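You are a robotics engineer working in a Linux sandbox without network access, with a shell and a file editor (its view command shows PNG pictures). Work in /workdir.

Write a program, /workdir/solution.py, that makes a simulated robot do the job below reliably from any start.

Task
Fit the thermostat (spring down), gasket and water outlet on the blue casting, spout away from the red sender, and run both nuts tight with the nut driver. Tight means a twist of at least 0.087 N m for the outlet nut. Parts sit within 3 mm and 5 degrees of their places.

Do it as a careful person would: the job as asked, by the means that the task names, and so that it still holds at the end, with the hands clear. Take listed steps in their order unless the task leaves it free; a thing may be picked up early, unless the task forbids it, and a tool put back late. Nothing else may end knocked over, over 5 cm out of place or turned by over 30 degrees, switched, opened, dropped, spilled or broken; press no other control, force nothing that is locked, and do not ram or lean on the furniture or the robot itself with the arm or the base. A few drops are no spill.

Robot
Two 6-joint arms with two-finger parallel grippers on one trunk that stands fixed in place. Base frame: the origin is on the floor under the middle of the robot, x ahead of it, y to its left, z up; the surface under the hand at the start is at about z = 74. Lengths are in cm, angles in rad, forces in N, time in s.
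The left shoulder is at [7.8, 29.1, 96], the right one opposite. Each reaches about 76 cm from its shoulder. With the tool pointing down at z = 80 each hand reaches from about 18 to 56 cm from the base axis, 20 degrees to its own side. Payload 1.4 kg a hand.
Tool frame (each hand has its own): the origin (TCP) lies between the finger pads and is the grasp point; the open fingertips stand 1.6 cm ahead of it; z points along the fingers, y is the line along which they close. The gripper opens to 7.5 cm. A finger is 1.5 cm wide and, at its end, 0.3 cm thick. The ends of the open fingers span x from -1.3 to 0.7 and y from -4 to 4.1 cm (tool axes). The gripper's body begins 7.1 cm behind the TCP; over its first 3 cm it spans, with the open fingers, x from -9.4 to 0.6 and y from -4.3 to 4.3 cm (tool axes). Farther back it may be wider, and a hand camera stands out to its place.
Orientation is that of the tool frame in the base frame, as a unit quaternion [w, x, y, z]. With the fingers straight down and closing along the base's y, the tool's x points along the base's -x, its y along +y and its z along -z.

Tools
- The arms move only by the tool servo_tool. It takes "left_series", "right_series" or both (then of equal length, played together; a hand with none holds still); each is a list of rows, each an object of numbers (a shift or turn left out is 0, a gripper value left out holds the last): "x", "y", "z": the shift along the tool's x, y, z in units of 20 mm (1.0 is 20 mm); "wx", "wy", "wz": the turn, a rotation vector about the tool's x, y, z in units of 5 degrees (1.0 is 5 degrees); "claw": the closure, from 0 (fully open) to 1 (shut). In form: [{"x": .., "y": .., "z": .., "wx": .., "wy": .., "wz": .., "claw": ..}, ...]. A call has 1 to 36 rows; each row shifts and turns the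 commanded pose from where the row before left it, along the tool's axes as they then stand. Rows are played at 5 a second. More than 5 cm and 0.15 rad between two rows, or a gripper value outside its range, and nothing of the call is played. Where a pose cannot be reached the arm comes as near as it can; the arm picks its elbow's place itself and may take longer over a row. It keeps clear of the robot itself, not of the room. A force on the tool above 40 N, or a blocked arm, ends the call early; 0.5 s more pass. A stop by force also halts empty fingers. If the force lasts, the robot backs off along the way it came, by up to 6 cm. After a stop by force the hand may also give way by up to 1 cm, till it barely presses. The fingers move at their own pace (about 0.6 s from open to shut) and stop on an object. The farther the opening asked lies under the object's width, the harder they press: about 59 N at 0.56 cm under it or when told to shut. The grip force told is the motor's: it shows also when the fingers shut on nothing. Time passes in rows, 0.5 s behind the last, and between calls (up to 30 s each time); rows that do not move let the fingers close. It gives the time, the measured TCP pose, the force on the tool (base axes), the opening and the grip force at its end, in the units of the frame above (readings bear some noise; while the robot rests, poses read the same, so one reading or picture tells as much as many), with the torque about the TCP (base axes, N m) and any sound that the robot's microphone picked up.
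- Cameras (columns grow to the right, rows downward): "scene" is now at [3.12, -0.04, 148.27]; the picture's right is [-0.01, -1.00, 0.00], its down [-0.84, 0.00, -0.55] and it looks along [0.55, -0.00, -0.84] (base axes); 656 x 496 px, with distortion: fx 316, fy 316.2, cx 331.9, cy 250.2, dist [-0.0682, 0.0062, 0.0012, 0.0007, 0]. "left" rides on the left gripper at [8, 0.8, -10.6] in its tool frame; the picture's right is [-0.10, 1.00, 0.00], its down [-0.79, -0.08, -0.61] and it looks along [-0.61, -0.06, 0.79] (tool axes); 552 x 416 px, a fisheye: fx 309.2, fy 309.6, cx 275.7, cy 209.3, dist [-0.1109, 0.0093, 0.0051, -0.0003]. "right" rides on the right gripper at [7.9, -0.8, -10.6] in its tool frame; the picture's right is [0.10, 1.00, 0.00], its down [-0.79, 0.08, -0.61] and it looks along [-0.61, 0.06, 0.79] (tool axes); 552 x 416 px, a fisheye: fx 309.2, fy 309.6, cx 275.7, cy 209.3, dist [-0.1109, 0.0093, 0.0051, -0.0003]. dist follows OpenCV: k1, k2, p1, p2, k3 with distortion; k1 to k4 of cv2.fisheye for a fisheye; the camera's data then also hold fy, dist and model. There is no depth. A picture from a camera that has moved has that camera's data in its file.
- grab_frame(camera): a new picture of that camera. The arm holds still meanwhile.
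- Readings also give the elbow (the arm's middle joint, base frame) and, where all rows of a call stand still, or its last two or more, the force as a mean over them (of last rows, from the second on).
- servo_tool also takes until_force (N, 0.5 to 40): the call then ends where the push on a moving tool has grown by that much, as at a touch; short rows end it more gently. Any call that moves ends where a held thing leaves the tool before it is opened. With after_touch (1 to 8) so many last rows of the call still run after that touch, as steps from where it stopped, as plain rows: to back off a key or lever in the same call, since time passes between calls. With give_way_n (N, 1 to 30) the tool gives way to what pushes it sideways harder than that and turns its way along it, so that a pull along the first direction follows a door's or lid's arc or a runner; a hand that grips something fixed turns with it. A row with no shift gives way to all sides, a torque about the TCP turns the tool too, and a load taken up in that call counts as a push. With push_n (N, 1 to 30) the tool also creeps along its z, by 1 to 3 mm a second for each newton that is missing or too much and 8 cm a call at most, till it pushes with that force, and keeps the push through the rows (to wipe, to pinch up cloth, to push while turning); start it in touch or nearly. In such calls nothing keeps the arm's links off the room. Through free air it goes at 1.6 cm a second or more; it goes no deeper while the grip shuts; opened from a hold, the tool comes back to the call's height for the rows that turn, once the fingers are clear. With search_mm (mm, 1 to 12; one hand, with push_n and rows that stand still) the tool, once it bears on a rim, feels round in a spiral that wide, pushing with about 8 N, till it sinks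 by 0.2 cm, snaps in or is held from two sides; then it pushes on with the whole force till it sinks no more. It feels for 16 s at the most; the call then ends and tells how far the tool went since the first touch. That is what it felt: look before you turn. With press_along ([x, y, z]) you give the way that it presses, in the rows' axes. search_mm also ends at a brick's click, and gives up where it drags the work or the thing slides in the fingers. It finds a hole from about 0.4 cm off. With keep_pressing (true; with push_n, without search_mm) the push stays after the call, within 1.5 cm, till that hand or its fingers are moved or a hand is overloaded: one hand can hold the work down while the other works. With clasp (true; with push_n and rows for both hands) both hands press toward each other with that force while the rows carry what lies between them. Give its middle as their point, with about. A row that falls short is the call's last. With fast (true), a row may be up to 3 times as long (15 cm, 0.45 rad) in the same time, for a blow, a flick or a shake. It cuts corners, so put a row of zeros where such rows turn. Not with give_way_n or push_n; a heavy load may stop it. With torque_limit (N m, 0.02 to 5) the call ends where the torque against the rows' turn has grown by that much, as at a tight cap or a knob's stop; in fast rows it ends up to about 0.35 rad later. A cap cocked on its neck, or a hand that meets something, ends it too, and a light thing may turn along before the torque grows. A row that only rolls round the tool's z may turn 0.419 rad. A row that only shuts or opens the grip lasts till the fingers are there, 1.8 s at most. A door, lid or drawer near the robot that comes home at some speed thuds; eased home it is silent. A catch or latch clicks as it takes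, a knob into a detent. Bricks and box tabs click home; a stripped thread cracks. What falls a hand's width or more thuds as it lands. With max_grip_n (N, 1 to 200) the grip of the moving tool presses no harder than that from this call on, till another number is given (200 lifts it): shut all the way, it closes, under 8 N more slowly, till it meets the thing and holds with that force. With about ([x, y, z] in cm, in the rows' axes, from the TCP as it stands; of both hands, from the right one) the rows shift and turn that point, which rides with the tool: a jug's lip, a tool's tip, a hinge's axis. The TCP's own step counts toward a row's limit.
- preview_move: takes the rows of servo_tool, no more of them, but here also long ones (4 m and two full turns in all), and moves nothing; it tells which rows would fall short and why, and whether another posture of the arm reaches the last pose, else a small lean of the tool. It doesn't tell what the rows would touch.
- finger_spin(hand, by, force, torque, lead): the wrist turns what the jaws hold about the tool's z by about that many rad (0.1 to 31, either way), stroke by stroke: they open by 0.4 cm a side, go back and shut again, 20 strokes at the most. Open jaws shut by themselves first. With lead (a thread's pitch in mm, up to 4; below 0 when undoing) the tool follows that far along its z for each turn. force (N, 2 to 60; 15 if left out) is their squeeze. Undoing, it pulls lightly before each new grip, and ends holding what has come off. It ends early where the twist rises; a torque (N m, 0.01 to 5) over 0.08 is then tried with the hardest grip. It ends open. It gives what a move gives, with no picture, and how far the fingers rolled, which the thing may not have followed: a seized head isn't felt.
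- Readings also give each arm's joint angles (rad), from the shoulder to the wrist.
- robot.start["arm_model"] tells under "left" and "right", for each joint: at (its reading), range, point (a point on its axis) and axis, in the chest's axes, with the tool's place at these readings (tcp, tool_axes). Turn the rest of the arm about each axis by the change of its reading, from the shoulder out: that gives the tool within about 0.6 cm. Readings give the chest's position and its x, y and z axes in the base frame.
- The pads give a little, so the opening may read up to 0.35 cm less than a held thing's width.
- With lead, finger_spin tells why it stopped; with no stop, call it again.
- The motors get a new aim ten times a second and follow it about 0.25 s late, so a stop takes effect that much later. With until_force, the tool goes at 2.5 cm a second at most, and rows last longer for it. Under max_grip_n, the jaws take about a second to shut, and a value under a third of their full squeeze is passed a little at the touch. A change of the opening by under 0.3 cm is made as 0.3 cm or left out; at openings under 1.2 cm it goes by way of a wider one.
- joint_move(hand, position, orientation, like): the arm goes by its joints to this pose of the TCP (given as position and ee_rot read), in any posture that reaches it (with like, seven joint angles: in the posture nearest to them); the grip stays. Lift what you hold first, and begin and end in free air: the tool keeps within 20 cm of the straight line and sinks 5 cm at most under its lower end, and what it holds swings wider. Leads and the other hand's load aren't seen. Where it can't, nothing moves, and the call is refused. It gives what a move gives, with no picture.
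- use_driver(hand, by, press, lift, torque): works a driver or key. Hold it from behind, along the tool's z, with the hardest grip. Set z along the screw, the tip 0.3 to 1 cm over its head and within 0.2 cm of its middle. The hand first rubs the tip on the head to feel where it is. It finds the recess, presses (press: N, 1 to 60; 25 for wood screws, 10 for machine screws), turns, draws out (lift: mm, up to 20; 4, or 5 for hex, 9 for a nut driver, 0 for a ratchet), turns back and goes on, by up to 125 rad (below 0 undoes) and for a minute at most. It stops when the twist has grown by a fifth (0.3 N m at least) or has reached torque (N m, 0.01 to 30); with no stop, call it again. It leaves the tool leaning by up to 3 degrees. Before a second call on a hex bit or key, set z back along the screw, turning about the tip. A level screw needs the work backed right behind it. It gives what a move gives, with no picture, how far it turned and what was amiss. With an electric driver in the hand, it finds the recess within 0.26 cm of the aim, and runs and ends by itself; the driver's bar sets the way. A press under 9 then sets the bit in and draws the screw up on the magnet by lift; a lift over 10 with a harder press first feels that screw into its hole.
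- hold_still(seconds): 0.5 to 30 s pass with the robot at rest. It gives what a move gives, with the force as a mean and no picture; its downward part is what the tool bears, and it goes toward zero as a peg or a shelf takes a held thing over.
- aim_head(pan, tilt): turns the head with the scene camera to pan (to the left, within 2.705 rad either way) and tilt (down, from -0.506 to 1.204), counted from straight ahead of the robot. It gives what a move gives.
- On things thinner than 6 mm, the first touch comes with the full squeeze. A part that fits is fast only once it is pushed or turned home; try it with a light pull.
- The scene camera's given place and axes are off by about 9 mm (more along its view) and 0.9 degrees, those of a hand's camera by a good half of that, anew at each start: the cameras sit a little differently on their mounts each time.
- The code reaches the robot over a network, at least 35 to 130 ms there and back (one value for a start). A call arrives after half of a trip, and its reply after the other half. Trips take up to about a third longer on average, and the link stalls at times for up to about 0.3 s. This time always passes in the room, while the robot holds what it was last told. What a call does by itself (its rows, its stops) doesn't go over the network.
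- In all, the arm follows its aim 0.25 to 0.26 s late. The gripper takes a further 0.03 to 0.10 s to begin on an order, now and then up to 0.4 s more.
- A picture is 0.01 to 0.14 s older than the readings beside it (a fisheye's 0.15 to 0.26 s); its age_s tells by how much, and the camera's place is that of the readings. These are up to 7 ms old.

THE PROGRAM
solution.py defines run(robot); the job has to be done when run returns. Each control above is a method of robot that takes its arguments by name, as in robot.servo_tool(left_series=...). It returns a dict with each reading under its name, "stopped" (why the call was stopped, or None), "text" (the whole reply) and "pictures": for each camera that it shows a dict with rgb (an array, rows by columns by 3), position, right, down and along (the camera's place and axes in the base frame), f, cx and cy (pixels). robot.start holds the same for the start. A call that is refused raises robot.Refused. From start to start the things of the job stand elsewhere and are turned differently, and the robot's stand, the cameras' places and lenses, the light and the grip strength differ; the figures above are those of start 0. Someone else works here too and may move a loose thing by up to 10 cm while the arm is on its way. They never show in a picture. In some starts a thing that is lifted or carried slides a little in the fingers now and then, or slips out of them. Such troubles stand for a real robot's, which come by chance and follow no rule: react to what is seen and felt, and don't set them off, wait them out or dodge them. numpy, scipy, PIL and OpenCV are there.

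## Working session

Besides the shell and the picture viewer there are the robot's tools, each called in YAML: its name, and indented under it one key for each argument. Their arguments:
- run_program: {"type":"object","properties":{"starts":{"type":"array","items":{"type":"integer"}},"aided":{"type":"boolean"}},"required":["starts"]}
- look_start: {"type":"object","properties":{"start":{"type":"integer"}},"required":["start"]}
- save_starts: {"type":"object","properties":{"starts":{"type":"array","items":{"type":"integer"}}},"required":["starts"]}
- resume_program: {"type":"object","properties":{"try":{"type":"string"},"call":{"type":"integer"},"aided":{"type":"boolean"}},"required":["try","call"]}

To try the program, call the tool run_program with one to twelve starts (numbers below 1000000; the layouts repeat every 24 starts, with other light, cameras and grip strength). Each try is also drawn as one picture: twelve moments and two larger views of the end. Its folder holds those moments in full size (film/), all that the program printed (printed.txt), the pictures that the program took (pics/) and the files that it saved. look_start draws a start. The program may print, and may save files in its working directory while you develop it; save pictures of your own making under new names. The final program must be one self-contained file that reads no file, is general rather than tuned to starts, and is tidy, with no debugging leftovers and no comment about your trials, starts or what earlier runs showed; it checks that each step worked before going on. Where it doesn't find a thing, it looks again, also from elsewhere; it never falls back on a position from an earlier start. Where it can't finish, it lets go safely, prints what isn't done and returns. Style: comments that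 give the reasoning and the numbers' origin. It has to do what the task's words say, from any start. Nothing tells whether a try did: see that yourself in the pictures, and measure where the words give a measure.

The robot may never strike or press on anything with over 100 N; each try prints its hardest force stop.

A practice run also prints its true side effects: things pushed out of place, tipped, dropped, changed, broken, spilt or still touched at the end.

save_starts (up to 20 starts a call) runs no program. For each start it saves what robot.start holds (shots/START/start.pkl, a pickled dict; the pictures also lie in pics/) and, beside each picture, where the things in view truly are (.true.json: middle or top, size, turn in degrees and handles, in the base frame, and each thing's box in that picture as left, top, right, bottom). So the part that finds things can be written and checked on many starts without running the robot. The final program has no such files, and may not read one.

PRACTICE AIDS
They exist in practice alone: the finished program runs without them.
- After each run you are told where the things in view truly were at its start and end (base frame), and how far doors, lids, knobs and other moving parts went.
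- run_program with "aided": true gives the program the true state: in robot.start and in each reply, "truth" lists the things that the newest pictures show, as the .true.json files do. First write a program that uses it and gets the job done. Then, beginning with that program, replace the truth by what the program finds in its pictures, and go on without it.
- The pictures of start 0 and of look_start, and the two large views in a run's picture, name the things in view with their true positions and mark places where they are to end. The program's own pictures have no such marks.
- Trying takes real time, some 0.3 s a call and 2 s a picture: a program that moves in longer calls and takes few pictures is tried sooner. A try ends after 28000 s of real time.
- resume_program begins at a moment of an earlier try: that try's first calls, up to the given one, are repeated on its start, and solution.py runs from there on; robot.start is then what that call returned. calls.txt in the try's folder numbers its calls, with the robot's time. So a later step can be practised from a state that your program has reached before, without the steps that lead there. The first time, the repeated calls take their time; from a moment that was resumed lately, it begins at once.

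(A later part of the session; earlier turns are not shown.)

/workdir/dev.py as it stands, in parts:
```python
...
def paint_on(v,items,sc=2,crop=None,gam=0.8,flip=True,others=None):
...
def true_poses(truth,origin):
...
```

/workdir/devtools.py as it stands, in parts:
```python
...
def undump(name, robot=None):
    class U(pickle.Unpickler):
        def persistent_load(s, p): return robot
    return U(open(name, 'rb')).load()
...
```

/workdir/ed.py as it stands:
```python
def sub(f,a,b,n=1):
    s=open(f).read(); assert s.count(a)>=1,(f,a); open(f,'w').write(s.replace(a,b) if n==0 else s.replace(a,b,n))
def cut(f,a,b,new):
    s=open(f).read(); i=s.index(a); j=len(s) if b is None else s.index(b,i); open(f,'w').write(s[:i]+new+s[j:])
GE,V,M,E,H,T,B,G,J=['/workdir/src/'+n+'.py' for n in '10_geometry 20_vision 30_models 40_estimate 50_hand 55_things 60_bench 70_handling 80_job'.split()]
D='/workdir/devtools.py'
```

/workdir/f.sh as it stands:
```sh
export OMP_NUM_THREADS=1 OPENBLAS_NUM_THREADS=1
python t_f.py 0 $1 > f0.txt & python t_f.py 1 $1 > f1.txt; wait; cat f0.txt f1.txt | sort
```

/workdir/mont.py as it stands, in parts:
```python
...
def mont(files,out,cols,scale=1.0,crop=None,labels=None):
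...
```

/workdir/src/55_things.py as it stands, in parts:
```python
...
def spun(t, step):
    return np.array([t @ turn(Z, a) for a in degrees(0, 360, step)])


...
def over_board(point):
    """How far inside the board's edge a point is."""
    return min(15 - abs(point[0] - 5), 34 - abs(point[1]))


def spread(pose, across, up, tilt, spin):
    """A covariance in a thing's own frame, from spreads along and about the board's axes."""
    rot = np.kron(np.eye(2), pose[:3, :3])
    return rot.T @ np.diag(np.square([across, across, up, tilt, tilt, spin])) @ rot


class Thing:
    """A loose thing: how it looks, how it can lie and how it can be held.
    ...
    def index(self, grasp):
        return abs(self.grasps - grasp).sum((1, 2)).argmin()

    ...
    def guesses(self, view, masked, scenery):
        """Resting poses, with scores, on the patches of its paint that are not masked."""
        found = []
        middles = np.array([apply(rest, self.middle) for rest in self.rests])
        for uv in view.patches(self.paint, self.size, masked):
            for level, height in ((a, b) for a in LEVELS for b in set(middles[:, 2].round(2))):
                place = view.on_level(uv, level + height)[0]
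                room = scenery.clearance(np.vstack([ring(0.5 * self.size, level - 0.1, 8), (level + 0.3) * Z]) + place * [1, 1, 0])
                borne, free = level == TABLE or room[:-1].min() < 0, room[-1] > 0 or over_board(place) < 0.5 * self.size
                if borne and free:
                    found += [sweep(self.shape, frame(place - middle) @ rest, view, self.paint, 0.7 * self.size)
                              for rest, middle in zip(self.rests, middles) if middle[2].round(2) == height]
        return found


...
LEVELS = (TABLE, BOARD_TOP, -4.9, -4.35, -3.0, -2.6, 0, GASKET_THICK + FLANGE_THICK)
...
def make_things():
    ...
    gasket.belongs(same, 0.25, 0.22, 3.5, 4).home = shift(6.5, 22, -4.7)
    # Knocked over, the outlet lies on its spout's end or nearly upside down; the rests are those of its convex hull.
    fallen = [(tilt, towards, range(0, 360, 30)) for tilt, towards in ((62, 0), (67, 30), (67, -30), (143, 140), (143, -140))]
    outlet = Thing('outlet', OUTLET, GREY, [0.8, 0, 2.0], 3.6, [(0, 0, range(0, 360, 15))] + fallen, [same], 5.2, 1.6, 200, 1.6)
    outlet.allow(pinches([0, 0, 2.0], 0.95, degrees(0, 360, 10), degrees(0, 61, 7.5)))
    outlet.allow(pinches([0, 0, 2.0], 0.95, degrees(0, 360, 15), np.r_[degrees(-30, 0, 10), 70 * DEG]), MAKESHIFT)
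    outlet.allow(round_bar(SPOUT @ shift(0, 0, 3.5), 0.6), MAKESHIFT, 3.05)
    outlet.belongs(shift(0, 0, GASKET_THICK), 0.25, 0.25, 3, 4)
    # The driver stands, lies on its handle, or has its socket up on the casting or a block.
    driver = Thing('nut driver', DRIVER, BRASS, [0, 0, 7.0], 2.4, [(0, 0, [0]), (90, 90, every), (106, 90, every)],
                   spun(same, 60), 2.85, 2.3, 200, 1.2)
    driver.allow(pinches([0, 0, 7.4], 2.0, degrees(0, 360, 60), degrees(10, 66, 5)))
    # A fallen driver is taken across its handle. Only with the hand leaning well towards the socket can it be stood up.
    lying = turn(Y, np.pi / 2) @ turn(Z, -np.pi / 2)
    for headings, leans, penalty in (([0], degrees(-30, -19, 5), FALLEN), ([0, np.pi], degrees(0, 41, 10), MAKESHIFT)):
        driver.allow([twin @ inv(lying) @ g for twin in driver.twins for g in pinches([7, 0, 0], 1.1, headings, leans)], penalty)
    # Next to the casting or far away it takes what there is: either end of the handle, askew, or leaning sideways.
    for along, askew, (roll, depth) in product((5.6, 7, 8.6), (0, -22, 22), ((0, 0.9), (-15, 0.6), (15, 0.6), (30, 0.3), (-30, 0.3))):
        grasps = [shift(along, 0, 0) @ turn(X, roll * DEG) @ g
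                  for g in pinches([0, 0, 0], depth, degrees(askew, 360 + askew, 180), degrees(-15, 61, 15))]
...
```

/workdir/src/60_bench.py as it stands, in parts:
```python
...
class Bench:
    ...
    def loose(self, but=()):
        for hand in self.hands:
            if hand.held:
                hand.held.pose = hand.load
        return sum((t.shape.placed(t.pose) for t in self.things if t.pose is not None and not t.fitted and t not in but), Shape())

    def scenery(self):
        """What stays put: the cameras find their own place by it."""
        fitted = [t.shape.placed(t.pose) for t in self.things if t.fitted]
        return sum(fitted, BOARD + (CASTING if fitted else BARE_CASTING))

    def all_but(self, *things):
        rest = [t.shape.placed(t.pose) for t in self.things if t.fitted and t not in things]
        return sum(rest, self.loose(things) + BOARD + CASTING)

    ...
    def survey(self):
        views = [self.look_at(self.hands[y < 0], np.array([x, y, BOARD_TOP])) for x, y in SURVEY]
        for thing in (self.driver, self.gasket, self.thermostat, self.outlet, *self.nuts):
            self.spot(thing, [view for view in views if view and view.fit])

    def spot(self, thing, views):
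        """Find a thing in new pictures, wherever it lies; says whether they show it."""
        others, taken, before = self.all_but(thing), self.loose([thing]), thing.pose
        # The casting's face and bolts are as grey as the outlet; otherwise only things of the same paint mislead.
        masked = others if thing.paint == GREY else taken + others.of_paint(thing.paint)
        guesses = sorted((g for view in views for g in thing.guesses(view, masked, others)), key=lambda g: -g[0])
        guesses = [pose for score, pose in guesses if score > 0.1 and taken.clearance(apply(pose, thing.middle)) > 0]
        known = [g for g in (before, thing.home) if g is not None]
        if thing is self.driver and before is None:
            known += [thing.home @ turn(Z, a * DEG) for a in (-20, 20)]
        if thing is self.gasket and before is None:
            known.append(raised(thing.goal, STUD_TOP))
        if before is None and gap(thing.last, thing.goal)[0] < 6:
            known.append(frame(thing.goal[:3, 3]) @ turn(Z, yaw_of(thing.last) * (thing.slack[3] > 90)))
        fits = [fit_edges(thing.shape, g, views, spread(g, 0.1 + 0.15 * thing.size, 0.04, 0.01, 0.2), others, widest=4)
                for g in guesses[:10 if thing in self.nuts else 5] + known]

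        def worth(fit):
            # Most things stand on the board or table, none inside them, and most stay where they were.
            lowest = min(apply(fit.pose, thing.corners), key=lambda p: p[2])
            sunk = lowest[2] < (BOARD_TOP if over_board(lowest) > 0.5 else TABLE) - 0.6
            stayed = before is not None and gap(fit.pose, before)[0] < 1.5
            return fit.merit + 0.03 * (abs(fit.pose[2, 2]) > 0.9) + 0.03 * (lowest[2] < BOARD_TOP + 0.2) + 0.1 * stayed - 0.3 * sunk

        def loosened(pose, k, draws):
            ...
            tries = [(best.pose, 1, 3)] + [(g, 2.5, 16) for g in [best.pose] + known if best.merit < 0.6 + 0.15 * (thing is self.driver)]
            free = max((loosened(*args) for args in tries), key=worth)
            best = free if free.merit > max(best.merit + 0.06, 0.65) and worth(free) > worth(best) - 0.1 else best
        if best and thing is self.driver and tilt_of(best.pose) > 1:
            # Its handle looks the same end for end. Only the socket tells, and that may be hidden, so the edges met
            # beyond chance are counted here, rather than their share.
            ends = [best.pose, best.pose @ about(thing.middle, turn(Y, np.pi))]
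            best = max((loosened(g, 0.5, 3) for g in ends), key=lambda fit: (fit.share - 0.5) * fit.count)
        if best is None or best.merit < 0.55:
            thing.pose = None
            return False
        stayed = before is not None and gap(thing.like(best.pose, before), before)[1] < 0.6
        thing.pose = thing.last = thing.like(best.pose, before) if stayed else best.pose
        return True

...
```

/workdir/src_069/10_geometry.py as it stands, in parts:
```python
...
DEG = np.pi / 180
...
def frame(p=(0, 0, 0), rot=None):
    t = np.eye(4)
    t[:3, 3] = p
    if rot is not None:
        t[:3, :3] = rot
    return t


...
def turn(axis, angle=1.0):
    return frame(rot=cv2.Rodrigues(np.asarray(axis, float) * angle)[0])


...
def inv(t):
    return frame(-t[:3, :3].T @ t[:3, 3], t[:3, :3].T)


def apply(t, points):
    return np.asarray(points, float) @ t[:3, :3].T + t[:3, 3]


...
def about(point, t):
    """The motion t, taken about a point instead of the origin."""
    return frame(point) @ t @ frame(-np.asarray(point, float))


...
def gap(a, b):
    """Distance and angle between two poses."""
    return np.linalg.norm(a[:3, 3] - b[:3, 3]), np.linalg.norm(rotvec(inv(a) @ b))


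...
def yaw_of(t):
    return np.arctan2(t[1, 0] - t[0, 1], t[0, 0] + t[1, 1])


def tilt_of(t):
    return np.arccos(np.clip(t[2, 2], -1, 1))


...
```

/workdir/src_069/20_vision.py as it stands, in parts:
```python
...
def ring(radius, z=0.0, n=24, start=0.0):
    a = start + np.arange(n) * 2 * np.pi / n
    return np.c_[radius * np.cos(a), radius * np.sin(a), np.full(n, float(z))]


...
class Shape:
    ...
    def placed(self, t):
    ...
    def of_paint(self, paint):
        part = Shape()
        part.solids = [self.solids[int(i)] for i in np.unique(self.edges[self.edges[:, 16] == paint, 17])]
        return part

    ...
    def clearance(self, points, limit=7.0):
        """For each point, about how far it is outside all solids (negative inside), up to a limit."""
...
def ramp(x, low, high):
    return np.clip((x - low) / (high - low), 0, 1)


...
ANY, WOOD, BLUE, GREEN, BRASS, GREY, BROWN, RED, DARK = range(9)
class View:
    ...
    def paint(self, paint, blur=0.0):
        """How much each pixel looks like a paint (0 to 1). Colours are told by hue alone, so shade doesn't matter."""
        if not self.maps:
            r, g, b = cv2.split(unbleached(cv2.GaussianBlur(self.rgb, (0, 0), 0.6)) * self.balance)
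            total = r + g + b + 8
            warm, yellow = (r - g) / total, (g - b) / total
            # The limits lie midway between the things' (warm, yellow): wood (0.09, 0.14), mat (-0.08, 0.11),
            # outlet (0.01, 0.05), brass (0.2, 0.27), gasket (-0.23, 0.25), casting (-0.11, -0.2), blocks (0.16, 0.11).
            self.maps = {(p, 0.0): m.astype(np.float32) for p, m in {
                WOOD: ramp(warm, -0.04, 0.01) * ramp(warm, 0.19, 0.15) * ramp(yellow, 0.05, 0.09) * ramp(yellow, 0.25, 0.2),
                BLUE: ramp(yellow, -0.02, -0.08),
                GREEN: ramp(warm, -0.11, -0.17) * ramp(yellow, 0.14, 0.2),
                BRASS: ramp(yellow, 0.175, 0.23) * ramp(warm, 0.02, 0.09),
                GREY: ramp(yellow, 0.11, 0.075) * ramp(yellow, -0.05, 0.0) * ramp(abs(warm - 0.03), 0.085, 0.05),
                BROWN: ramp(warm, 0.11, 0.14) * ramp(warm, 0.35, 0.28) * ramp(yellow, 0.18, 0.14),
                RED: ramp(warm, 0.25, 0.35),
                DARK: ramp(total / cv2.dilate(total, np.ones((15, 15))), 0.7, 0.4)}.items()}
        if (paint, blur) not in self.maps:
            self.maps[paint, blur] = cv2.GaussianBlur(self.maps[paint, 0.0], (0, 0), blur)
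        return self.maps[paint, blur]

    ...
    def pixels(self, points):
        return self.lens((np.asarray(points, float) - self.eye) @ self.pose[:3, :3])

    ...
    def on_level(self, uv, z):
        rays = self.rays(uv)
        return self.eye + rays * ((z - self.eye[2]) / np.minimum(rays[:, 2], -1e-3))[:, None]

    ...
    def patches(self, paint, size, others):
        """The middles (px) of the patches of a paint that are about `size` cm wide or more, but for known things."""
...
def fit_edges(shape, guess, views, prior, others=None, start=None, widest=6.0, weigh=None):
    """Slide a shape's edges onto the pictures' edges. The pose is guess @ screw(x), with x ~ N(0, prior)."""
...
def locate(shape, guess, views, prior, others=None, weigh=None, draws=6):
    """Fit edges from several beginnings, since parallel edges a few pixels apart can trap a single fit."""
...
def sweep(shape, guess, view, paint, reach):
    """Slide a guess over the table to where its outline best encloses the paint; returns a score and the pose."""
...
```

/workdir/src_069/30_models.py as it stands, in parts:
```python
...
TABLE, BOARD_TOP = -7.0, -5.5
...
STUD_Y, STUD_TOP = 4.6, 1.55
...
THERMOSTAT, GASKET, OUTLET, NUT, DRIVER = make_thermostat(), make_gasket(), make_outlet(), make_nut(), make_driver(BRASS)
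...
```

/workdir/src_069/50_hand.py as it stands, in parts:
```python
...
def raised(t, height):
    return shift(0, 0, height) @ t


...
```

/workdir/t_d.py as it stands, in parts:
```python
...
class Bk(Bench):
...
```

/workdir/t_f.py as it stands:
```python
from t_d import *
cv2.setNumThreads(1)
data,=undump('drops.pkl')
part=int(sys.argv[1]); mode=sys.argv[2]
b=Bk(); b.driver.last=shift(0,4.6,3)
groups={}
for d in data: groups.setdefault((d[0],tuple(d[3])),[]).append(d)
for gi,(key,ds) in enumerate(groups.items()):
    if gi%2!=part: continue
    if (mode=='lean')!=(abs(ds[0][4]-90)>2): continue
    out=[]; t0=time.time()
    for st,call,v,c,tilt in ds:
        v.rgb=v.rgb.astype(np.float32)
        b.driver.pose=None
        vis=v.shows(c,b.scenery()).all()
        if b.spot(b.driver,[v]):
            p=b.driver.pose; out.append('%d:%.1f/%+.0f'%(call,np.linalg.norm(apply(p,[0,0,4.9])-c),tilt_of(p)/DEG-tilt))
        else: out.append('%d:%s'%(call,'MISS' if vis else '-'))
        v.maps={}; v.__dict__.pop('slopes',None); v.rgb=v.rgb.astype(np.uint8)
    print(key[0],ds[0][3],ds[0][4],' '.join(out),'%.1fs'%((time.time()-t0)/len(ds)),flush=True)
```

```bash
cd /workdir; python - <<'EOF'
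from ed import *
sub(V,"""                BRASS: ramp(yellow, 0.175, 0.23) * ramp(warm, 0.02, 0.09),
""","""                BRASS: np.maximum(ramp(yellow, 0.175, 0.23) * ramp(warm, 0.02, 0.09), ramp(yellow, 0.24, 0.28) * ramp(warm, -0.11, -0.07)),
""")
sub(V,"""            # outlet (0.01, 0.05), brass (0.2, 0.27), gasket (-0.23, 0.25), casting (-0.11, -0.2), blocks (0.16, 0.11).
""","""            # outlet (0.01, 0.05), brass (0.2, 0.27), gasket (-0.23, 0.25), casting (-0.11, -0.2), blocks (0.16, 0.11).
            # The driver's handle counts as brass; in full light its red and green are clipped, which gives (-0.05, 0.3).
""")
s=open('src/55_things.py').read()
a=s.index("        found = []\n        middles = np.array([apply(rest")
b=s.index("        return found\n")
new='''        found, rests = [], np.array(self.rests)
        middles = np.array([apply(rest, self.middle) for rest in rests])
        # What stands is borne under its origin, what lies under its middle.
        feet = np.where(rests[:, 2, 2:3] > 0.8, rests[:, :3, 3] - middles, 0) * [1, 1, 0]
        for uv, level in product(view.patches(self.paint, self.size, masked), LEVELS):
            places = view.on_level(np.tile(uv, (len(rests), 1)), level + middles[:, 2])
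            around = np.vstack([ring(0.5 * self.size, level - 0.1, 8), (level + 0.3) * Z])
            rooms = scenery.clearance(around + (places * [1, 1, 0] + feet)[:, None])
            for rest, middle, place, room in zip(rests, middles, places, rooms):
                borne, free = level == TABLE or room[:-1].min() < 0, room[-1] > 0 or over_board(place) < 0.5 * self.size
                if borne and free:
                    found.append(sweep(self.shape, frame(place - middle) @ rest, view, self.paint, 0.7 * self.size))
'''
open('src/55_things.py','w').write(s[:a]+new+s[b:])
sub(T,"""    # The driver stands, lies on its handle, or has its socket up on the casting or a block.
    driver = Thing('nut driver', DRIVER, BRASS, [0, 0, 7.0], 2.4, [(0, 0, [0]), (90, 90, every), (106, 90, every)],
                   spun(same, 60), 2.85, 2.3, 200, 1.2)
""","""    # The driver stands, leans against the casting, lies on its handle, or has its socket up on a ledge or block.
    rests = [(0, 0, [0]), (25, 90, range(0, 360, 45)), (90, 90, every), (106, 90, every)]
    driver = Thing('nut driver', DRIVER, BRASS, [0, 0, 7.0], 2.4, rests, spun(same, 60), 2.85, 2.3, 200, 1.2)
""")
sub(B,"for g in guesses[:10 if thing in self.nuts else 5] + known]","for g in guesses[:10 if thing in (self.driver, *self.nuts) else 5] + known]")
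EOF
time sh f.sh lean; time sh f.sh flat
```

```text
200 [-2.1  3.8  2.1] 26 217:0.1/+0 219:10.7/+79 221:0.3/+2 223:0.2/-10 228:- 1.0s
201 [-10.5   0.8  -4.2] 108 295:1.4/-17 297:1.2/-13 300:0.1/+0 304:0.1/-3 1.0s
201 [-6.1 14.5 -2.8] 108 330:1.0/-11 332:1.9/-18 334:0.9/-12 336:0.2/+1 341:MISS 343:0.9/-7 0.7s
202 [ 8.4  2.9 -3.2] 103 288:0.1/+1 290:0.4/+1 1.2s
204 [ 6.5 -5.  -3. ] 106 436:0.3/+0 438:0.3/+0 440:0.4/+0 442:0.2/+0 447:0.3/+1 449:0.4/+0 0.6s
204 [-6.2 -6.2 -3. ] 106 305:0.9/-15 307:0.3/-1 316:0.2/+1 0.7s
206 [-10.2 -35.4  -5.1] 97 223:0.3/-1 225:0.5/-6 227:0.3/-5 1.1s
207 [  1.7 -26.8  -2.9] 107 433:0.5/-1 435:0.7/-1 437:0.5/-3 442:0.2/+1 1.5s
209 [  1.2 -29.8  -2.8] 110 289:0.3/-2 291:1.2/-19 293:MISS 295:0.4/-2 297:1.2/-19 299:MISS 1.0s
209 [  2.  -29.4  -2.9] 108 269:0.2/-0 271:0.1/-0 273:0.1/+0 1.5s
210 [-10.6   3.3  -4.2] 109 178:0.1/-2 180:0.4/+0 183:0.1/-0 187:0.1/-0 0.7s
211 [ 7.3  4.3 -3. ] 105 306:0.9/-11 308:0.2/+1 312:0.4/+1 314:0.5/-1 0.9s
201 [-15.    4.4  -5.6] 90 384:0.3/+0 386:0.3/-2 1.0s
203 [-16.9   2.5  -5.6] 90 284:0.3/-1 0.7s
203 [-21.4  -3.1  -5.6] 90 185:- 187:- 189:0.3/-0 191:0.3/+0 193:0.9/-7 0.7s
203 [-28.9  -2.2  -5.6] 90 248:- 250:- 252:- 254:0.4/+2 256:4.0/+0 0.3s
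204 [-15.    3.1  -5.6] 90 471:0.1/+0 474:0.6/-0 0.9s
204 [-15.   -5.8  -5.6] 90 340:0.2/+2 343:0.5/+0 0.7s
204 [-18.6   0.6  -5.6] 90 361:0.2/-1 364:0.4/-1 367:0.5/+0 0.6s
205 [  4.6 -18.3  -4.1] 90 207:0.1/-2 209:0.0/+1 211:0.1/+0 1.6s
205 [ 4.2 12.5 -4.1] 90 395:0.2/+1 397:0.2/+0 399:0.2/+1 0.8s
205 [-14.9  -0.6  -5.6] 90 420:0.4/+2 423:0.7/-1 0.9s
205 [-18.6  -3.9  -5.6] 90 232:0.5/+0 234:1.2/-1 0.9s
207 [-18.6  -7.8  -5.6] 90 465:0.2/+0 467:0.2/-0 0.5s
207 [-25.8  14.   -5.6] 90 352:- 354:- 356:- 358:- 360:- 363:- 0.1s
208 [-14.7  -0.8  -5.6] 90 216:0.1/-1 219:0.3/-0 0.6s
208 [-25.  -34.   -5.6] 90 243:- 245:- 247:0.2/+1 249:0.4/+3 0.6s
208 [-29.4   3.7  -5.6] 90 185:- 187:- 189:0.2/-0 192:0.3/+1 195:MISS 0.2s
209 [ -4.  -12.5  -4.1] 90 220:0.3/-16 222:0.2/-0 224:0.0/+0 0.5s
209 [-14.6  -8.7  -5.6] 90 245:0.2/-0 248:0.1/-1 1.0s
209 [-16.4  -9.4  -5.6] 90 330:0.2/+1 332:0.1/-1 0.7s
210 [  4.5 -31.1  -4.1] 90 208:0.1/+2 210:0.1/+1 212:0.4/+1 1.2s
210 [-17.2  -7.3  -5.6] 90 233:0.2/+1 235:0.9/-0 1.0s
real	0m27.477s
user	0m49.380s
sys	0m0.476s

real	0m25.006s
user	0m43.957s
sys	0m0.417s
```

```bash
cd /workdir; python - <<'EOF'
from ed import *
sub(B,"""        known = [g for g in (before, thing.home) if g is not None]
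""","""        if thing is self.driver:      # the handle's paint hardly tells its tilt, so each tilt has its turn
            guesses = [g for up in sorted({g[2, 2].round(1) for g in guesses}) for g in [g for g in guesses if g[2, 2].round(1) == up][:8]]
        else:
            guesses = guesses[:10 if thing in self.nuts else 5]
        known = [g for g in (before, thing.home) if g is not None]
""")
sub(B,"""        fits = [fit_edges(thing.shape, g, views, spread(g, 0.1 + 0.15 * thing.size, 0.04, 0.01, 0.2), others, widest=4)
                for g in guesses[:10 if thing in (self.driver, *self.nuts) else 5] + known]
""","""        fits = [fit_edges(thing.shape, g, views, spread(g, 0.1 + 0.15 * thing.size, 0.04, 0.01, 0.2), others, widest=4)
                for g in guesses + known]
""")
EOF
sh f.sh lean; sh f.sh flat
```

```text
200 [-2.1  3.8  2.1] 26 217:0.1/+0 219:11.3/+58 221:0.3/+2 223:0.2/+62 228:- 2.3s
201 [-10.5   0.8  -4.2] 108 295:1.4/-17 297:1.2/-13 300:0.1/+0 304:0.1/-3 2.2s
201 [-6.1 14.5 -2.8] 108 330:1.0/-11 332:1.9/-18 334:0.9/-12 336:0.2/+1 341:MISS 343:0.9/-7 2.0s
202 [ 8.4  2.9 -3.2] 103 288:0.1/+1 290:0.4/+1 3.5s
204 [ 6.5 -5.  -3. ] 106 436:0.3/+0 438:0.3/+0 440:0.4/+0 442:0.2/+0 447:0.3/+1 449:0.4/+0 1.1s
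204 [-6.2 -6.2 -3. ] 106 305:0.9/-15 307:0.3/-1 316:0.2/+1 2.1s
206 [-10.2 -35.4  -5.1] 97 223:0.3/-1 225:0.5/-6 227:0.3/-5 1.1s
207 [  1.7 -26.8  -2.9] 107 433:0.5/-1 435:0.7/-1 437:0.5/-3 442:0.2/+1 1.8s
209 [  1.2 -29.8  -2.8] 110 289:0.3/-2 291:1.2/-19 293:MISS 295:0.4/-2 297:1.2/-19 299:MISS 1.3s
209 [  2.  -29.4  -2.9] 108 269:0.2/-0 271:0.1/-0 273:0.1/+0 3.6s
210 [-10.6   3.3  -4.2] 109 178:0.1/-2 180:0.4/+0 183:0.1/-0 187:0.1/-0 0.8s
211 [ 7.3  4.3 -3. ] 105 306:0.9/-11 308:0.2/+1 312:0.4/+1 314:0.5/-1 2.6s
201 [-15.    4.4  -5.6] 90 384:0.3/+0 386:0.3/-2 2.2s
203 [-16.9   2.5  -5.6] 90 284:0.3/-1 1.7s
203 [-21.4  -3.1  -5.6] 90 185:- 187:- 189:0.3/-0 191:0.3/+0 193:0.9/-7 1.4s
203 [-28.9  -2.2  -5.6] 90 248:- 250:- 252:- 254:0.4/+2 256:4.0/+0 0.9s
204 [-15.    3.1  -5.6] 90 471:19.6/-1 474:0.6/-0 2.1s
204 [-15.   -5.8  -5.6] 90 340:0.2/+2 343:0.5/+0 1.6s
204 [-18.6   0.6  -5.6] 90 361:0.2/-1 364:0.4/-1 367:0.5/+0 1.7s
205 [  4.6 -18.3  -4.1] 90 207:0.1/-2 209:0.0/+1 211:0.1/+0 3.1s
205 [ 4.2 12.5 -4.1] 90 395:0.2/+1 397:0.2/+0 399:0.2/+1 1.9s
205 [-14.9  -0.6  -5.6] 90 420:0.4/+2 423:0.7/-1 1.1s
205 [-18.6  -3.9  -5.6] 90 232:0.5/+0 234:1.2/-1 1.7s
207 [-18.6  -7.8  -5.6] 90 465:0.2/+0 467:0.2/-0 0.8s
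207 [-25.8  14.   -5.6] 90 352:- 354:- 356:- 358:- 360:- 363:- 0.1s
208 [-14.7  -0.8  -5.6] 90 216:0.1/-1 219:0.3/-0 0.9s
208 [-25.  -34.   -5.6] 90 243:- 245:- 247:0.2/+1 249:0.4/+3 1.2s
208 [-29.4   3.7  -5.6] 90 185:- 187:- 189:0.2/-0 192:0.3/+1 195:MISS 0.6s
209 [ -4.  -12.5  -4.1] 90 220:0.3/-16 222:0.2/-0 224:0.0/+0 0.9s
209 [-14.6  -8.7  -5.6] 90 245:0.2/-0 248:0.1/-1 2.1s
209 [-16.4  -9.4  -5.6] 90 330:0.2/+1 332:0.1/-1 1.3s
210 [  4.5 -31.1  -4.1] 90 208:0.1/+2 210:0.1/+1 212:0.4/+1 3.1s
210 [-17.2  -7.3  -5.6] 90 233:0.2/+1 235:0.9/-0 2.1s
```

```bash
cd /workdir; cat > t_i.py <<'EOF'
from t_d import *
data,=undump('drops.pkl')
b=Bk(); ims=[]; lab=[]
for st,call,v,c,tilt in data:
    if f'{st}/{call}' in sys.argv[1:]:
        v.rgb=v.rgb.astype(np.float32)
        o=b.all_but(b.driver); m=o.of_paint(BRASS)
        G=sorted(b.driver.guesses(v,m,o),key=lambda g:-g[0])
        def err(p): return np.linalg.norm(apply(p,[0,0,4.9])-c)
        fits=[(i,s,fit_edges(DRIVER,g,[v],spread(g,.46,.04,.01,.2),o,widest=4)) for i,(s,g) in enumerate(G[:80])]
        fits.sort(key=lambda t:-t[2].merit)
        print(st,call,tilt,len(G))
        good=[t for t in fits if err(t[2].pose)<.6 and abs(tilt_of(t[2].pose)/DEG-tilt)<6][:2]
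        for i,s,f in fits[:3]+good: print('   rank %d paint %.2f merit %.2f share %.2f n %d err %.1f tilt %.0f'%(i,s,f.merit,f.share,f.count,err(f.pose),tilt_of(f.pose)/DEG))
        for i,s,f in fits[:1]+(good or fits)[:1]:
            ims.append(cv2.resize(paint_on(v,[(DRIVER,f.pose)],sc=3,crop=(v.pixels(c),70),others=o),(400,400))); lab.append(f'{st}/{call}')
mont(ims,'m.png',4,1,labels=lab)
EOF
python t_i.py 201/295 201/332 209/291 200/219 204/471 211/306 200/223 209/299
```

```text
200 219 26 155
   rank 18 paint 0.44 merit 0.70 share 0.70 n 26 err 11.4 tilt 90
   rank 35 paint 0.40 merit 0.64 share 0.64 n 45 err 15.0 tilt 90
   rank 39 paint 0.39 merit 0.62 share 0.62 n 26 err 13.9 tilt 90
   rank 16 paint 0.44 merit 0.42 share 0.42 n 112 err 0.4 tilt 25
   rank 58 paint 0.36 merit 0.40 share 0.40 n 53 err 0.4 tilt 25
200 223 26 211
   rank 61 paint 0.30 merit 0.80 share 0.80 n 33 err 5.3 tilt 106
   rank 78 paint 0.29 merit 0.72 share 0.72 n 25 err 9.5 tilt 106
   rank 34 paint 0.34 merit 0.70 share 0.70 n 51 err 4.1 tilt 90
   rank 2 paint 0.61 merit 0.49 share 0.49 n 56 err 0.4 tilt 25
201 295 108 48
   rank 1 paint 0.73 merit 0.86 share 0.86 n 77 err 1.4 tilt 90
   rank 2 paint 0.71 merit 0.82 share 0.82 n 97 err 0.1 tilt 106
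   rank 4 paint 0.62 merit 0.70 share 0.70 n 97 err 0.4 tilt 106
   rank 2 paint 0.71 merit 0.82 share 0.82 n 97 err 0.1 tilt 106
   rank 4 paint 0.62 merit 0.70 share 0.70 n 97 err 0.4 tilt 106
201 332 108 98
   rank 2 paint 0.73 merit 0.83 share 0.83 n 64 err 1.9 tilt 90
   rank 5 paint 0.65 merit 0.70 share 0.70 n 64 err 1.7 tilt 90
   rank 3 paint 0.73 merit 0.70 share 0.70 n 102 err 0.2 tilt 106
   rank 3 paint 0.73 merit 0.70 share 0.70 n 102 err 0.2 tilt 106
   rank 4 paint 0.71 merit 0.59 share 0.59 n 107 err 0.3 tilt 107
204 471 90 90
   rank 63 paint 0.13 merit 0.74 share 0.74 n 38 err 19.9 tilt 90
   rank 58 paint 0.13 merit 0.72 share 0.72 n 47 err 15.6 tilt 90
   rank 60 paint 0.13 merit 0.71 share 0.71 n 42 err 20.2 tilt 90
   rank 0 paint 0.70 merit 0.44 share 0.44 n 150 err 0.5 tilt 91
   rank 12 paint 0.35 merit 0.20 share 0.20 n 151 err 0.3 tilt 90
209 291 110 52
   rank 1 paint 0.65 merit 0.75 share 0.75 n 74 err 1.2 tilt 90
   rank 0 paint 0.71 merit 0.75 share 0.75 n 115 err 0.2 tilt 107
   rank 8 paint 0.53 merit 0.62 share 0.62 n 71 err 1.1 tilt 90
   rank 0 paint 0.71 merit 0.75 share 0.75 n 115 err 0.2 tilt 107
209 299 110 61
   rank 2 paint 0.47 merit 0.48 share 0.48 n 97 err 1.2 tilt 90
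   rank 0 paint 0.62 merit 0.47 share 0.47 n 168 err 0.2 tilt 105
   rank 1 paint 0.50 merit 0.36 share 0.36 n 163 err 0.2 tilt 106
   rank 0 paint 0.62 merit 0.47 share 0.47 n 168 err 0.2 tilt 105
   rank 1 paint 0.50 merit 0.36 share 0.36 n 163 err 0.2 tilt 106
211 306 105 53
   rank 1 paint 0.48 merit 0.75 share 0.75 n 58 err 1.0 tilt 91
   rank 0 paint 0.53 merit 0.74 share 0.74 n 73 err 0.6 tilt 105
   rank 9 paint 0.39 merit 0.61 share 0.61 n 80 err 2.9 tilt 106
   rank 12 paint 0.37 merit 0.52 share 0.52 n 66 err 0.5 tilt 106
   rank 34 paint 0.27 merit 0.35 share 0.43 n 68 err 0.5 tilt 106
```

View /workdir/m.png

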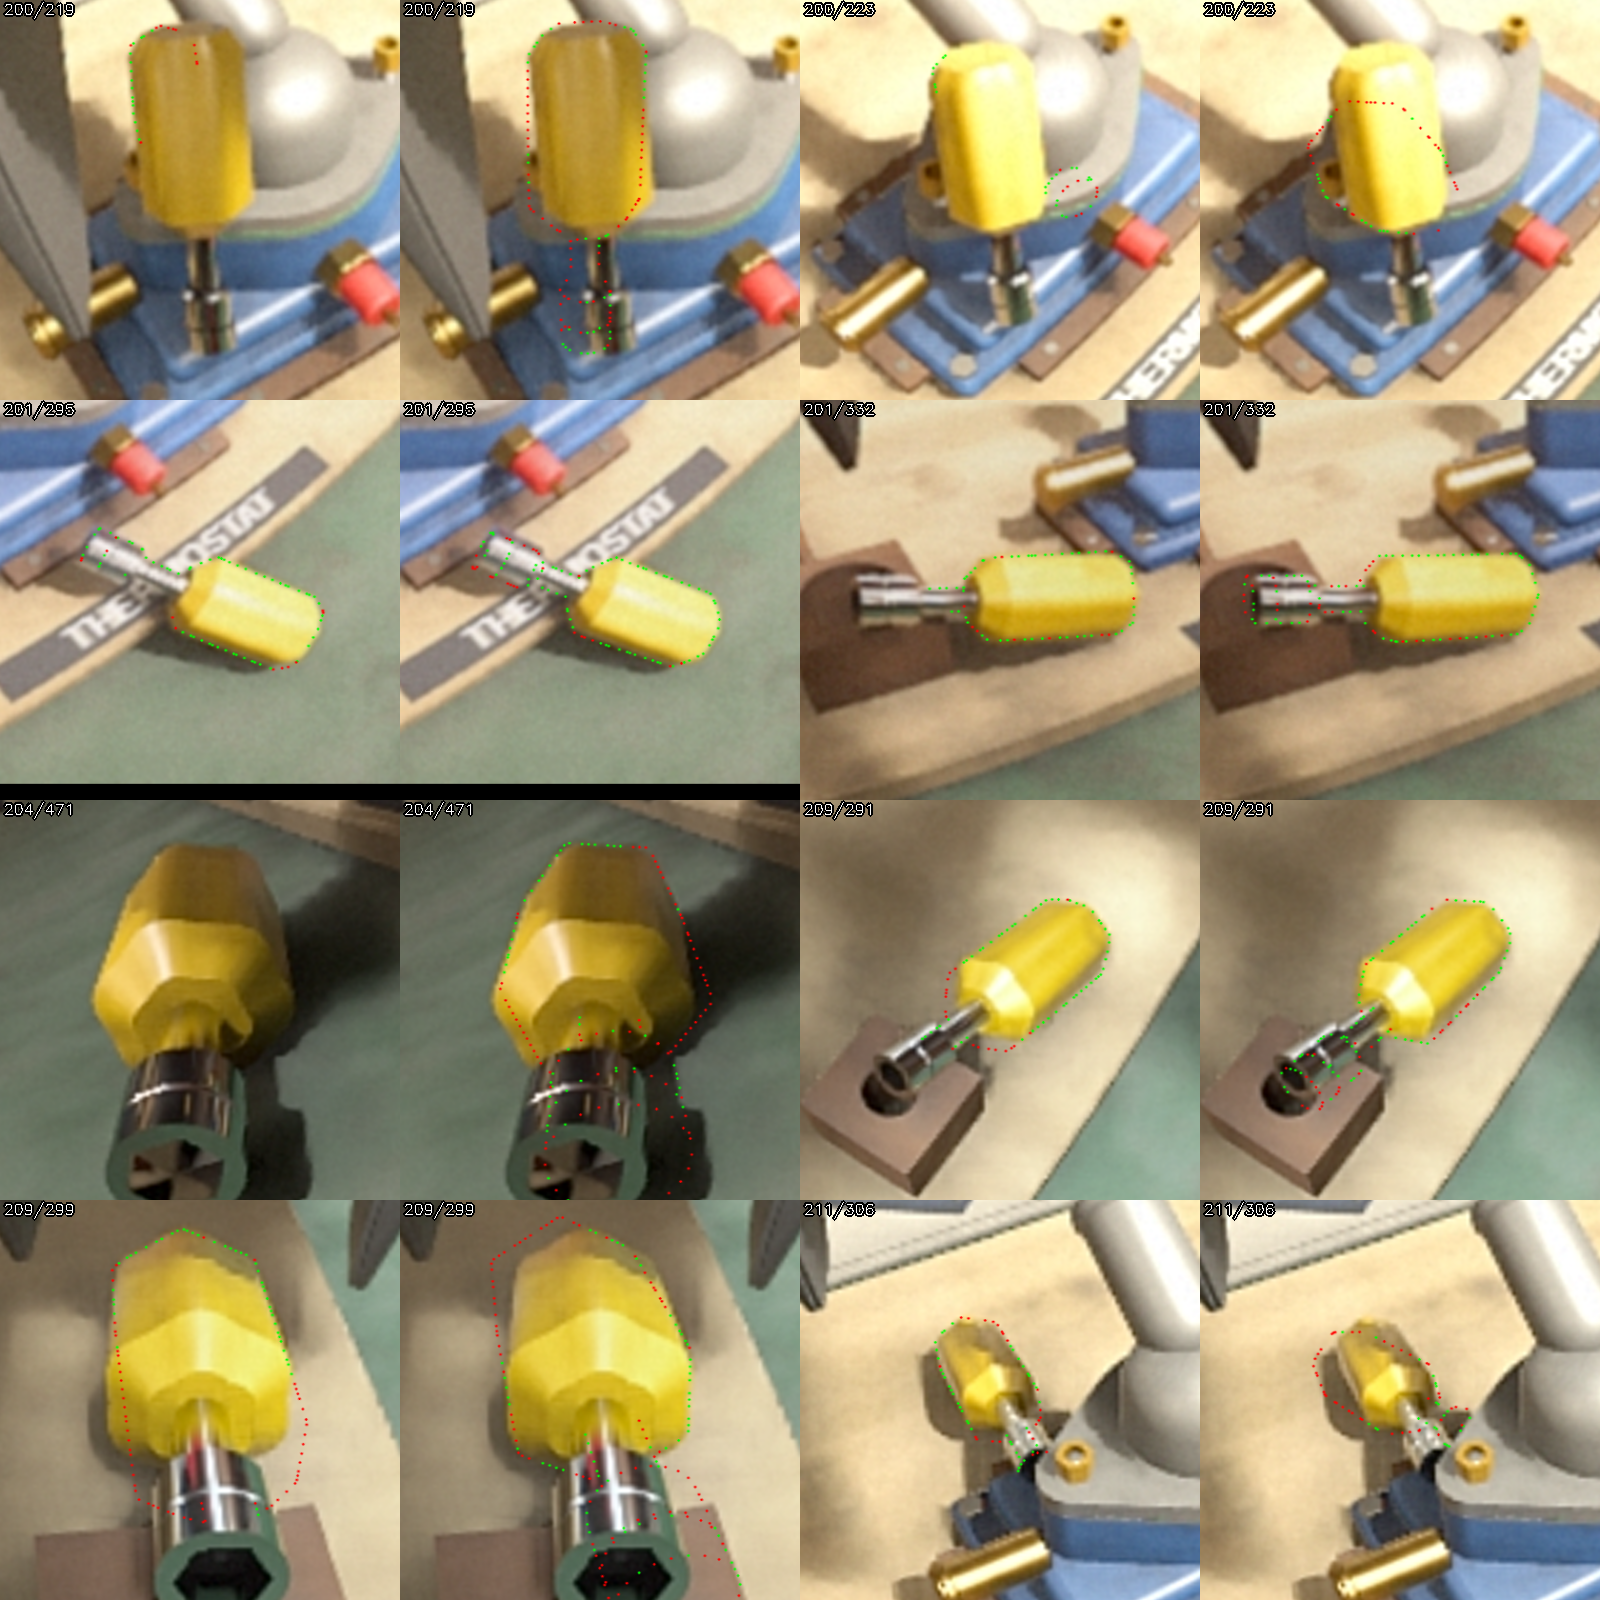

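```bash
cd /workdir; python - <<'EOF'
from ed import *
s=open('src/60_bench.py').read()
a=s.index("    def spot(self, thing, views):")
b=s.index("        if best is None or best.merit < 0.55:")
new='''    def fit_loosely(self, thing, pose, views, k, draws):
        """A fit near a pose in which the thing may also rise and tilt, about its middle; k scales how far."""
        middle = frame(thing.middle)
        fit = locate(thing.shape.placed(inv(middle)), pose @ middle, views,
                     spread(pose, 0.1 * thing.size * k, 0.15 * k, 0.08 * k, 0.1 * k), self.all_but(thing), draws=draws)
        fit.pose = fit.pose @ inv(middle)
        return fit

    def fit_fallen_driver(self, resting, guesses, views):
        """The driver may lean any way, and its handle looks the same end for end. Only the socket tells, and a wrong
        pose may put that out of sight; so what counts here is the number of edges met beyond chance, not their share."""
        def evidence(fit):
            return (fit.merit - 0.45 - 0.04 * (fit not in resting)) * fit.count

        fits = resting + [self.fit_loosely(self.driver, g, views, 1.5, 3) for g in guesses]
        pose = max(fits, key=evidence).pose
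        ends = [pose] + [pose @ about(self.driver.middle, turn(Y, np.pi))] * bool(tilt_of(pose) > 1)
        return max(fits + [self.fit_loosely(self.driver, g, views, 0.7, 3) for g in ends], key=evidence)

    def spot(self, thing, views):
        """Find a thing in new pictures, wherever it lies; says whether they show it."""
        others, taken, before = self.all_but(thing), self.loose([thing]), thing.pose
        # The casting's face and bolts are as grey as the outlet; otherwise only things of the same paint mislead.
        masked = others if thing.paint == GREY else taken + others.of_paint(thing.paint)
        guesses = sorted((g for view in views for g in thing.guesses(view, masked, others)), key=lambda g: -g[0])
        guesses = [pose for score, pose in guesses if score > 0.1 and taken.clearance(apply(pose, thing.middle)) > 0]
        guesses = guesses[:10 if thing in (self.driver, *self.nuts) else 5]
        known = [g for g in (before, thing.home) if g is not None]
        if thing is self.driver and before is None:
            known += [thing.home @ turn(Z, a * DEG) for a in (-20, 20)]
        if thing is self.gasket and before is None:
            known.append(raised(thing.goal, STUD_TOP))
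        if before is None and gap(thing.last, thing.goal)[0] < 6:
            known.append(frame(thing.goal[:3, 3]) @ turn(Z, yaw_of(thing.last) * (thing.slack[3] > 90)))
        fits = [fit_edges(thing.shape, g, views, spread(g, 0.1 + 0.15 * thing.size, 0.04, 0.01, 0.2), others, widest=4)
                for g in guesses + known]

        def worth(fit):
            # Most things stand on the board or table, none inside them, and most stay where they were.
            lowest = min(apply(fit.pose, thing.corners), key=lambda p: p[2])
            sunk = lowest[2] < (BOARD_TOP if over_board(lowest) > 0.5 else TABLE) - 0.6
            stayed = before is not None and gap(fit.pose, before)[0] < 1.5
            return fit.merit + 0.03 * (abs(fit.pose[2, 2]) > 0.9) + 0.03 * (lowest[2] < BOARD_TOP + 0.2) + 0.1 * stayed - 0.3 * sunk

        best = max(fits, default=None, key=worth)
        if thing is self.driver:
            best = max((fit for fit in fits if gap(fit.pose, thing.home)[0] < 1.5 and tilt_of(fit.pose) < 0.1), default=best, key=worth)
            if best.merit < 0.6 or gap(best.pose, thing.home)[0] > 1.5:
                best = self.fit_fallen_driver(fits, guesses + known[:1], views)
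        elif best and (thing not in self.nuts or best.merit < 0.55):
            # It may lean on something, so free its height and tilt where that fits clearly better.
            tries = [(best.pose, 1, 3)] + [(g, 2.5, 16) for g in [best.pose] + known if best.merit < 0.6]
            free = max((self.fit_loosely(thing, g, views, k, n) for g, k, n in tries), key=worth)
            best = free if free.merit > max(best.merit + 0.06, 0.65) and worth(free) > worth(best) - 0.1 else best
'''
open('src/60_bench.py','w').write(s[:a]+new+s[b:])
EOF
sh f.sh lean; sh f.sh flat
```

```text
200 [-2.1  3.8  2.1] 26 217:0.4/-12 219:1.5/+4 221:0.2/+1 223:1.2/+9 228:- 1.7s
201 [-10.5   0.8  -4.2] 108 295:0.9/-5 297:0.0/-0 300:0.1/-0 304:0.8/-7 1.8s
201 [-6.1 14.5 -2.8] 108 330:0.1/-0 332:0.1/-0 334:0.1/+1 336:0.2/+1 341:0.1/+1 343:0.1/-0 1.6s
202 [ 8.4  2.9 -3.2] 103 288:0.2/+1 290:0.4/-1 1.8s
204 [ 6.5 -5.  -3. ] 106 436:0.3/+0 438:0.3/+0 440:0.4/+0 442:0.4/+1 447:0.4/+0 449:0.4/+0 1.7s
204 [-6.2 -6.2 -3. ] 106 305:0.1/+0 307:0.3/+0 316:0.2/-1 1.8s
206 [-10.2 -35.4  -5.1] 97 223:0.5/+4 225:0.1/+1 227:0.3/-6 1.9s
207 [  1.7 -26.8  -2.9] 107 433:0.2/+2 435:0.3/+0 437:0.2/+1 442:0.2/+8 1.8s
209 [  1.2 -29.8  -2.8] 110 289:0.2/-1 291:0.1/-1 293:0.2/-0 295:0.1/-1 297:0.0/-1 299:0.3/+0 2.1s
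209 [  2.  -29.4  -2.9] 108 269:0.3/-1 271:0.2/+0 273:0.2/+0 1.6s
210 [-10.6   3.3  -4.2] 109 178:0.1/-3 180:0.3/-1 183:0.1/+0 187:0.1/-1 2.8s
211 [ 7.3  4.3 -3. ] 105 306:0.3/+3 308:0.4/-0 312:0.4/+2 314:0.5/-1 1.4s
201 [-15.    4.4  -5.6] 90 384:0.2/+0 386:0.3/-0 2.1s
203 [-16.9   2.5  -5.6] 90 284:0.3/-1 2.2s
203 [-21.4  -3.1  -5.6] 90 185:- 187:- 189:0.3/-0 191:0.0/-1 193:1.3/+4 1.1s
203 [-28.9  -2.2  -5.6] 90 248:- 250:- 252:- 254:0.3/+2 256:0.3/-0 0.5s
204 [-15.    3.1  -5.6] 90 471:0.2/+0 474:0.6/-1 1.6s
204 [-15.   -5.8  -5.6] 90 340:0.2/+1 343:0.4/-1 2.7s
204 [-18.6   0.6  -5.6] 90 361:0.6/-2 364:0.4/-0 367:0.5/+0 1.3s
205 [  4.6 -18.3  -4.1] 90 207:0.3/+2 209:0.3/-0 211:0.2/+1 2.9s
205 [ 4.2 12.5 -4.1] 90 395:0.3/+0 397:0.3/+3 399:0.2/+2 2.9s
205 [-14.9  -0.6  -5.6] 90 420:0.4/+2 423:0.7/-1 1.7s
205 [-18.6  -3.9  -5.6] 90 232:0.5/+0 234:1.2/-1 1.7s
207 [-18.6  -7.8  -5.6] 90 465:0.3/+0 467:0.2/+0 2.0s
207 [-25.8  14.   -5.6] 90 352:- 354:- 356:- 358:- 360:- 363:- 0.2s
208 [-14.7  -0.8  -5.6] 90 216:0.2/+0 219:0.2/-0 1.8s
208 [-25.  -34.   -5.6] 90 243:- 245:- 247:0.3/+0 249:0.4/-1 1.5s
208 [-29.4   3.7  -5.6] 90 185:- 187:- 189:0.2/+0 192:0.3/+0 195:MISS 1.1s
209 [ -4.  -12.5  -4.1] 90 220:0.2/+0 222:0.2/-0 224:0.0/+0 1.5s
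209 [-14.6  -8.7  -5.6] 90 245:0.2/-1 248:0.1/-0 3.3s
209 [-16.4  -9.4  -5.6] 90 330:0.2/+1 332:0.4/-5 2.1s
210 [  4.5 -31.1  -4.1] 90 208:0.1/-0 210:0.0/+1 212:0.5/+1 1.4s
210 [-17.2  -7.3  -5.6] 90 233:0.2/+1 235:0.9/+0 3.4s
```

```bash
cd /workdir; python - <<'EOF'
from ed import *
sub(B,"""            best = max((fit for fit in fits if gap(fit.pose, thing.home)[0] < 1.5 and tilt_of(fit.pose) < 0.1), default=best, key=worth)
            if best.merit < 0.6 or gap(best.pose, thing.home)[0] > 1.5:
""","""            if best.merit < 0.6 or gap(best.pose, thing.home)[0] > 1.5:
""")
EOF
ls runs/*/survey.pkl | wc -l; ls runs/*/survey.pkl | cut -d/ -f2 | tr '\n' ' '
cat > t_j.py <<'EOF'
from t_d import *
cv2.setNumThreads(1)
part=int(sys.argv[1])
for i,d in enumerate(sorted(glob.glob('runs/*/survey.pkl'))):
    if i%2!=part: continue
    old,vs,tr,o=undump(d); th={}
    for t in tr:
        for k in t: th[k['name'],tuple(k['centre'])]=k
    T=true_poses(th.values(),o)
    b=Bk()
    for t in b.things: t.pose,t.fitted=None,False
    vs=[v for v in vs if v and v.fit]
    for v in vs: v.rgb=v.rgb.astype(np.float32); v.maps={}
    out=[]; t0=time.time()
    for t in (b.driver,b.gasket,b.thermostat,b.outlet,*b.nuts):
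        if b.spot(t,vs):
            c=[p for n,p,_ in T if n==t.name]
            out.append('%s %.2f/%.0f'%(t.name[-4:],min([np.linalg.norm((p-t.pose)[:3,3]) for p in c],default=-1),tilt_of(t.pose)/DEG))
        else: out.append(t.name[-4:]+' MISS')
    print(d.split('/')[1],' | '.join(out),'%.0fs'%(time.time()-t0),flush=True)
EOF
export OMP_NUM_THREADS=1 OPENBLAS_NUM_THREADS=1; python t_j.py 0 > f0.txt 2>&1 & python t_j.py 1 > f1.txt 2>&1; wait; cat f0.txt f1.txt | sort | tail -40
```

```text
10
023_start1 023_start10 023_start11 023_start2 023_start3 023_start5 023_start6 023_start7 023_start8 023_start9                                ^^^^^
                               ^^^^^
    vs=[v for v in vs if v and v.fit]
    vs=[v for v in vs if v and v.fit]
  File "/workdir/t_j.py", line 12, in <module>
  File "/workdir/t_j.py", line 12, in <module>
AttributeError: 'View' object has no attribute 'fit'
AttributeError: 'View' object has no attribute 'fit'
Traceback (most recent call last):
Traceback (most recent call last):
```

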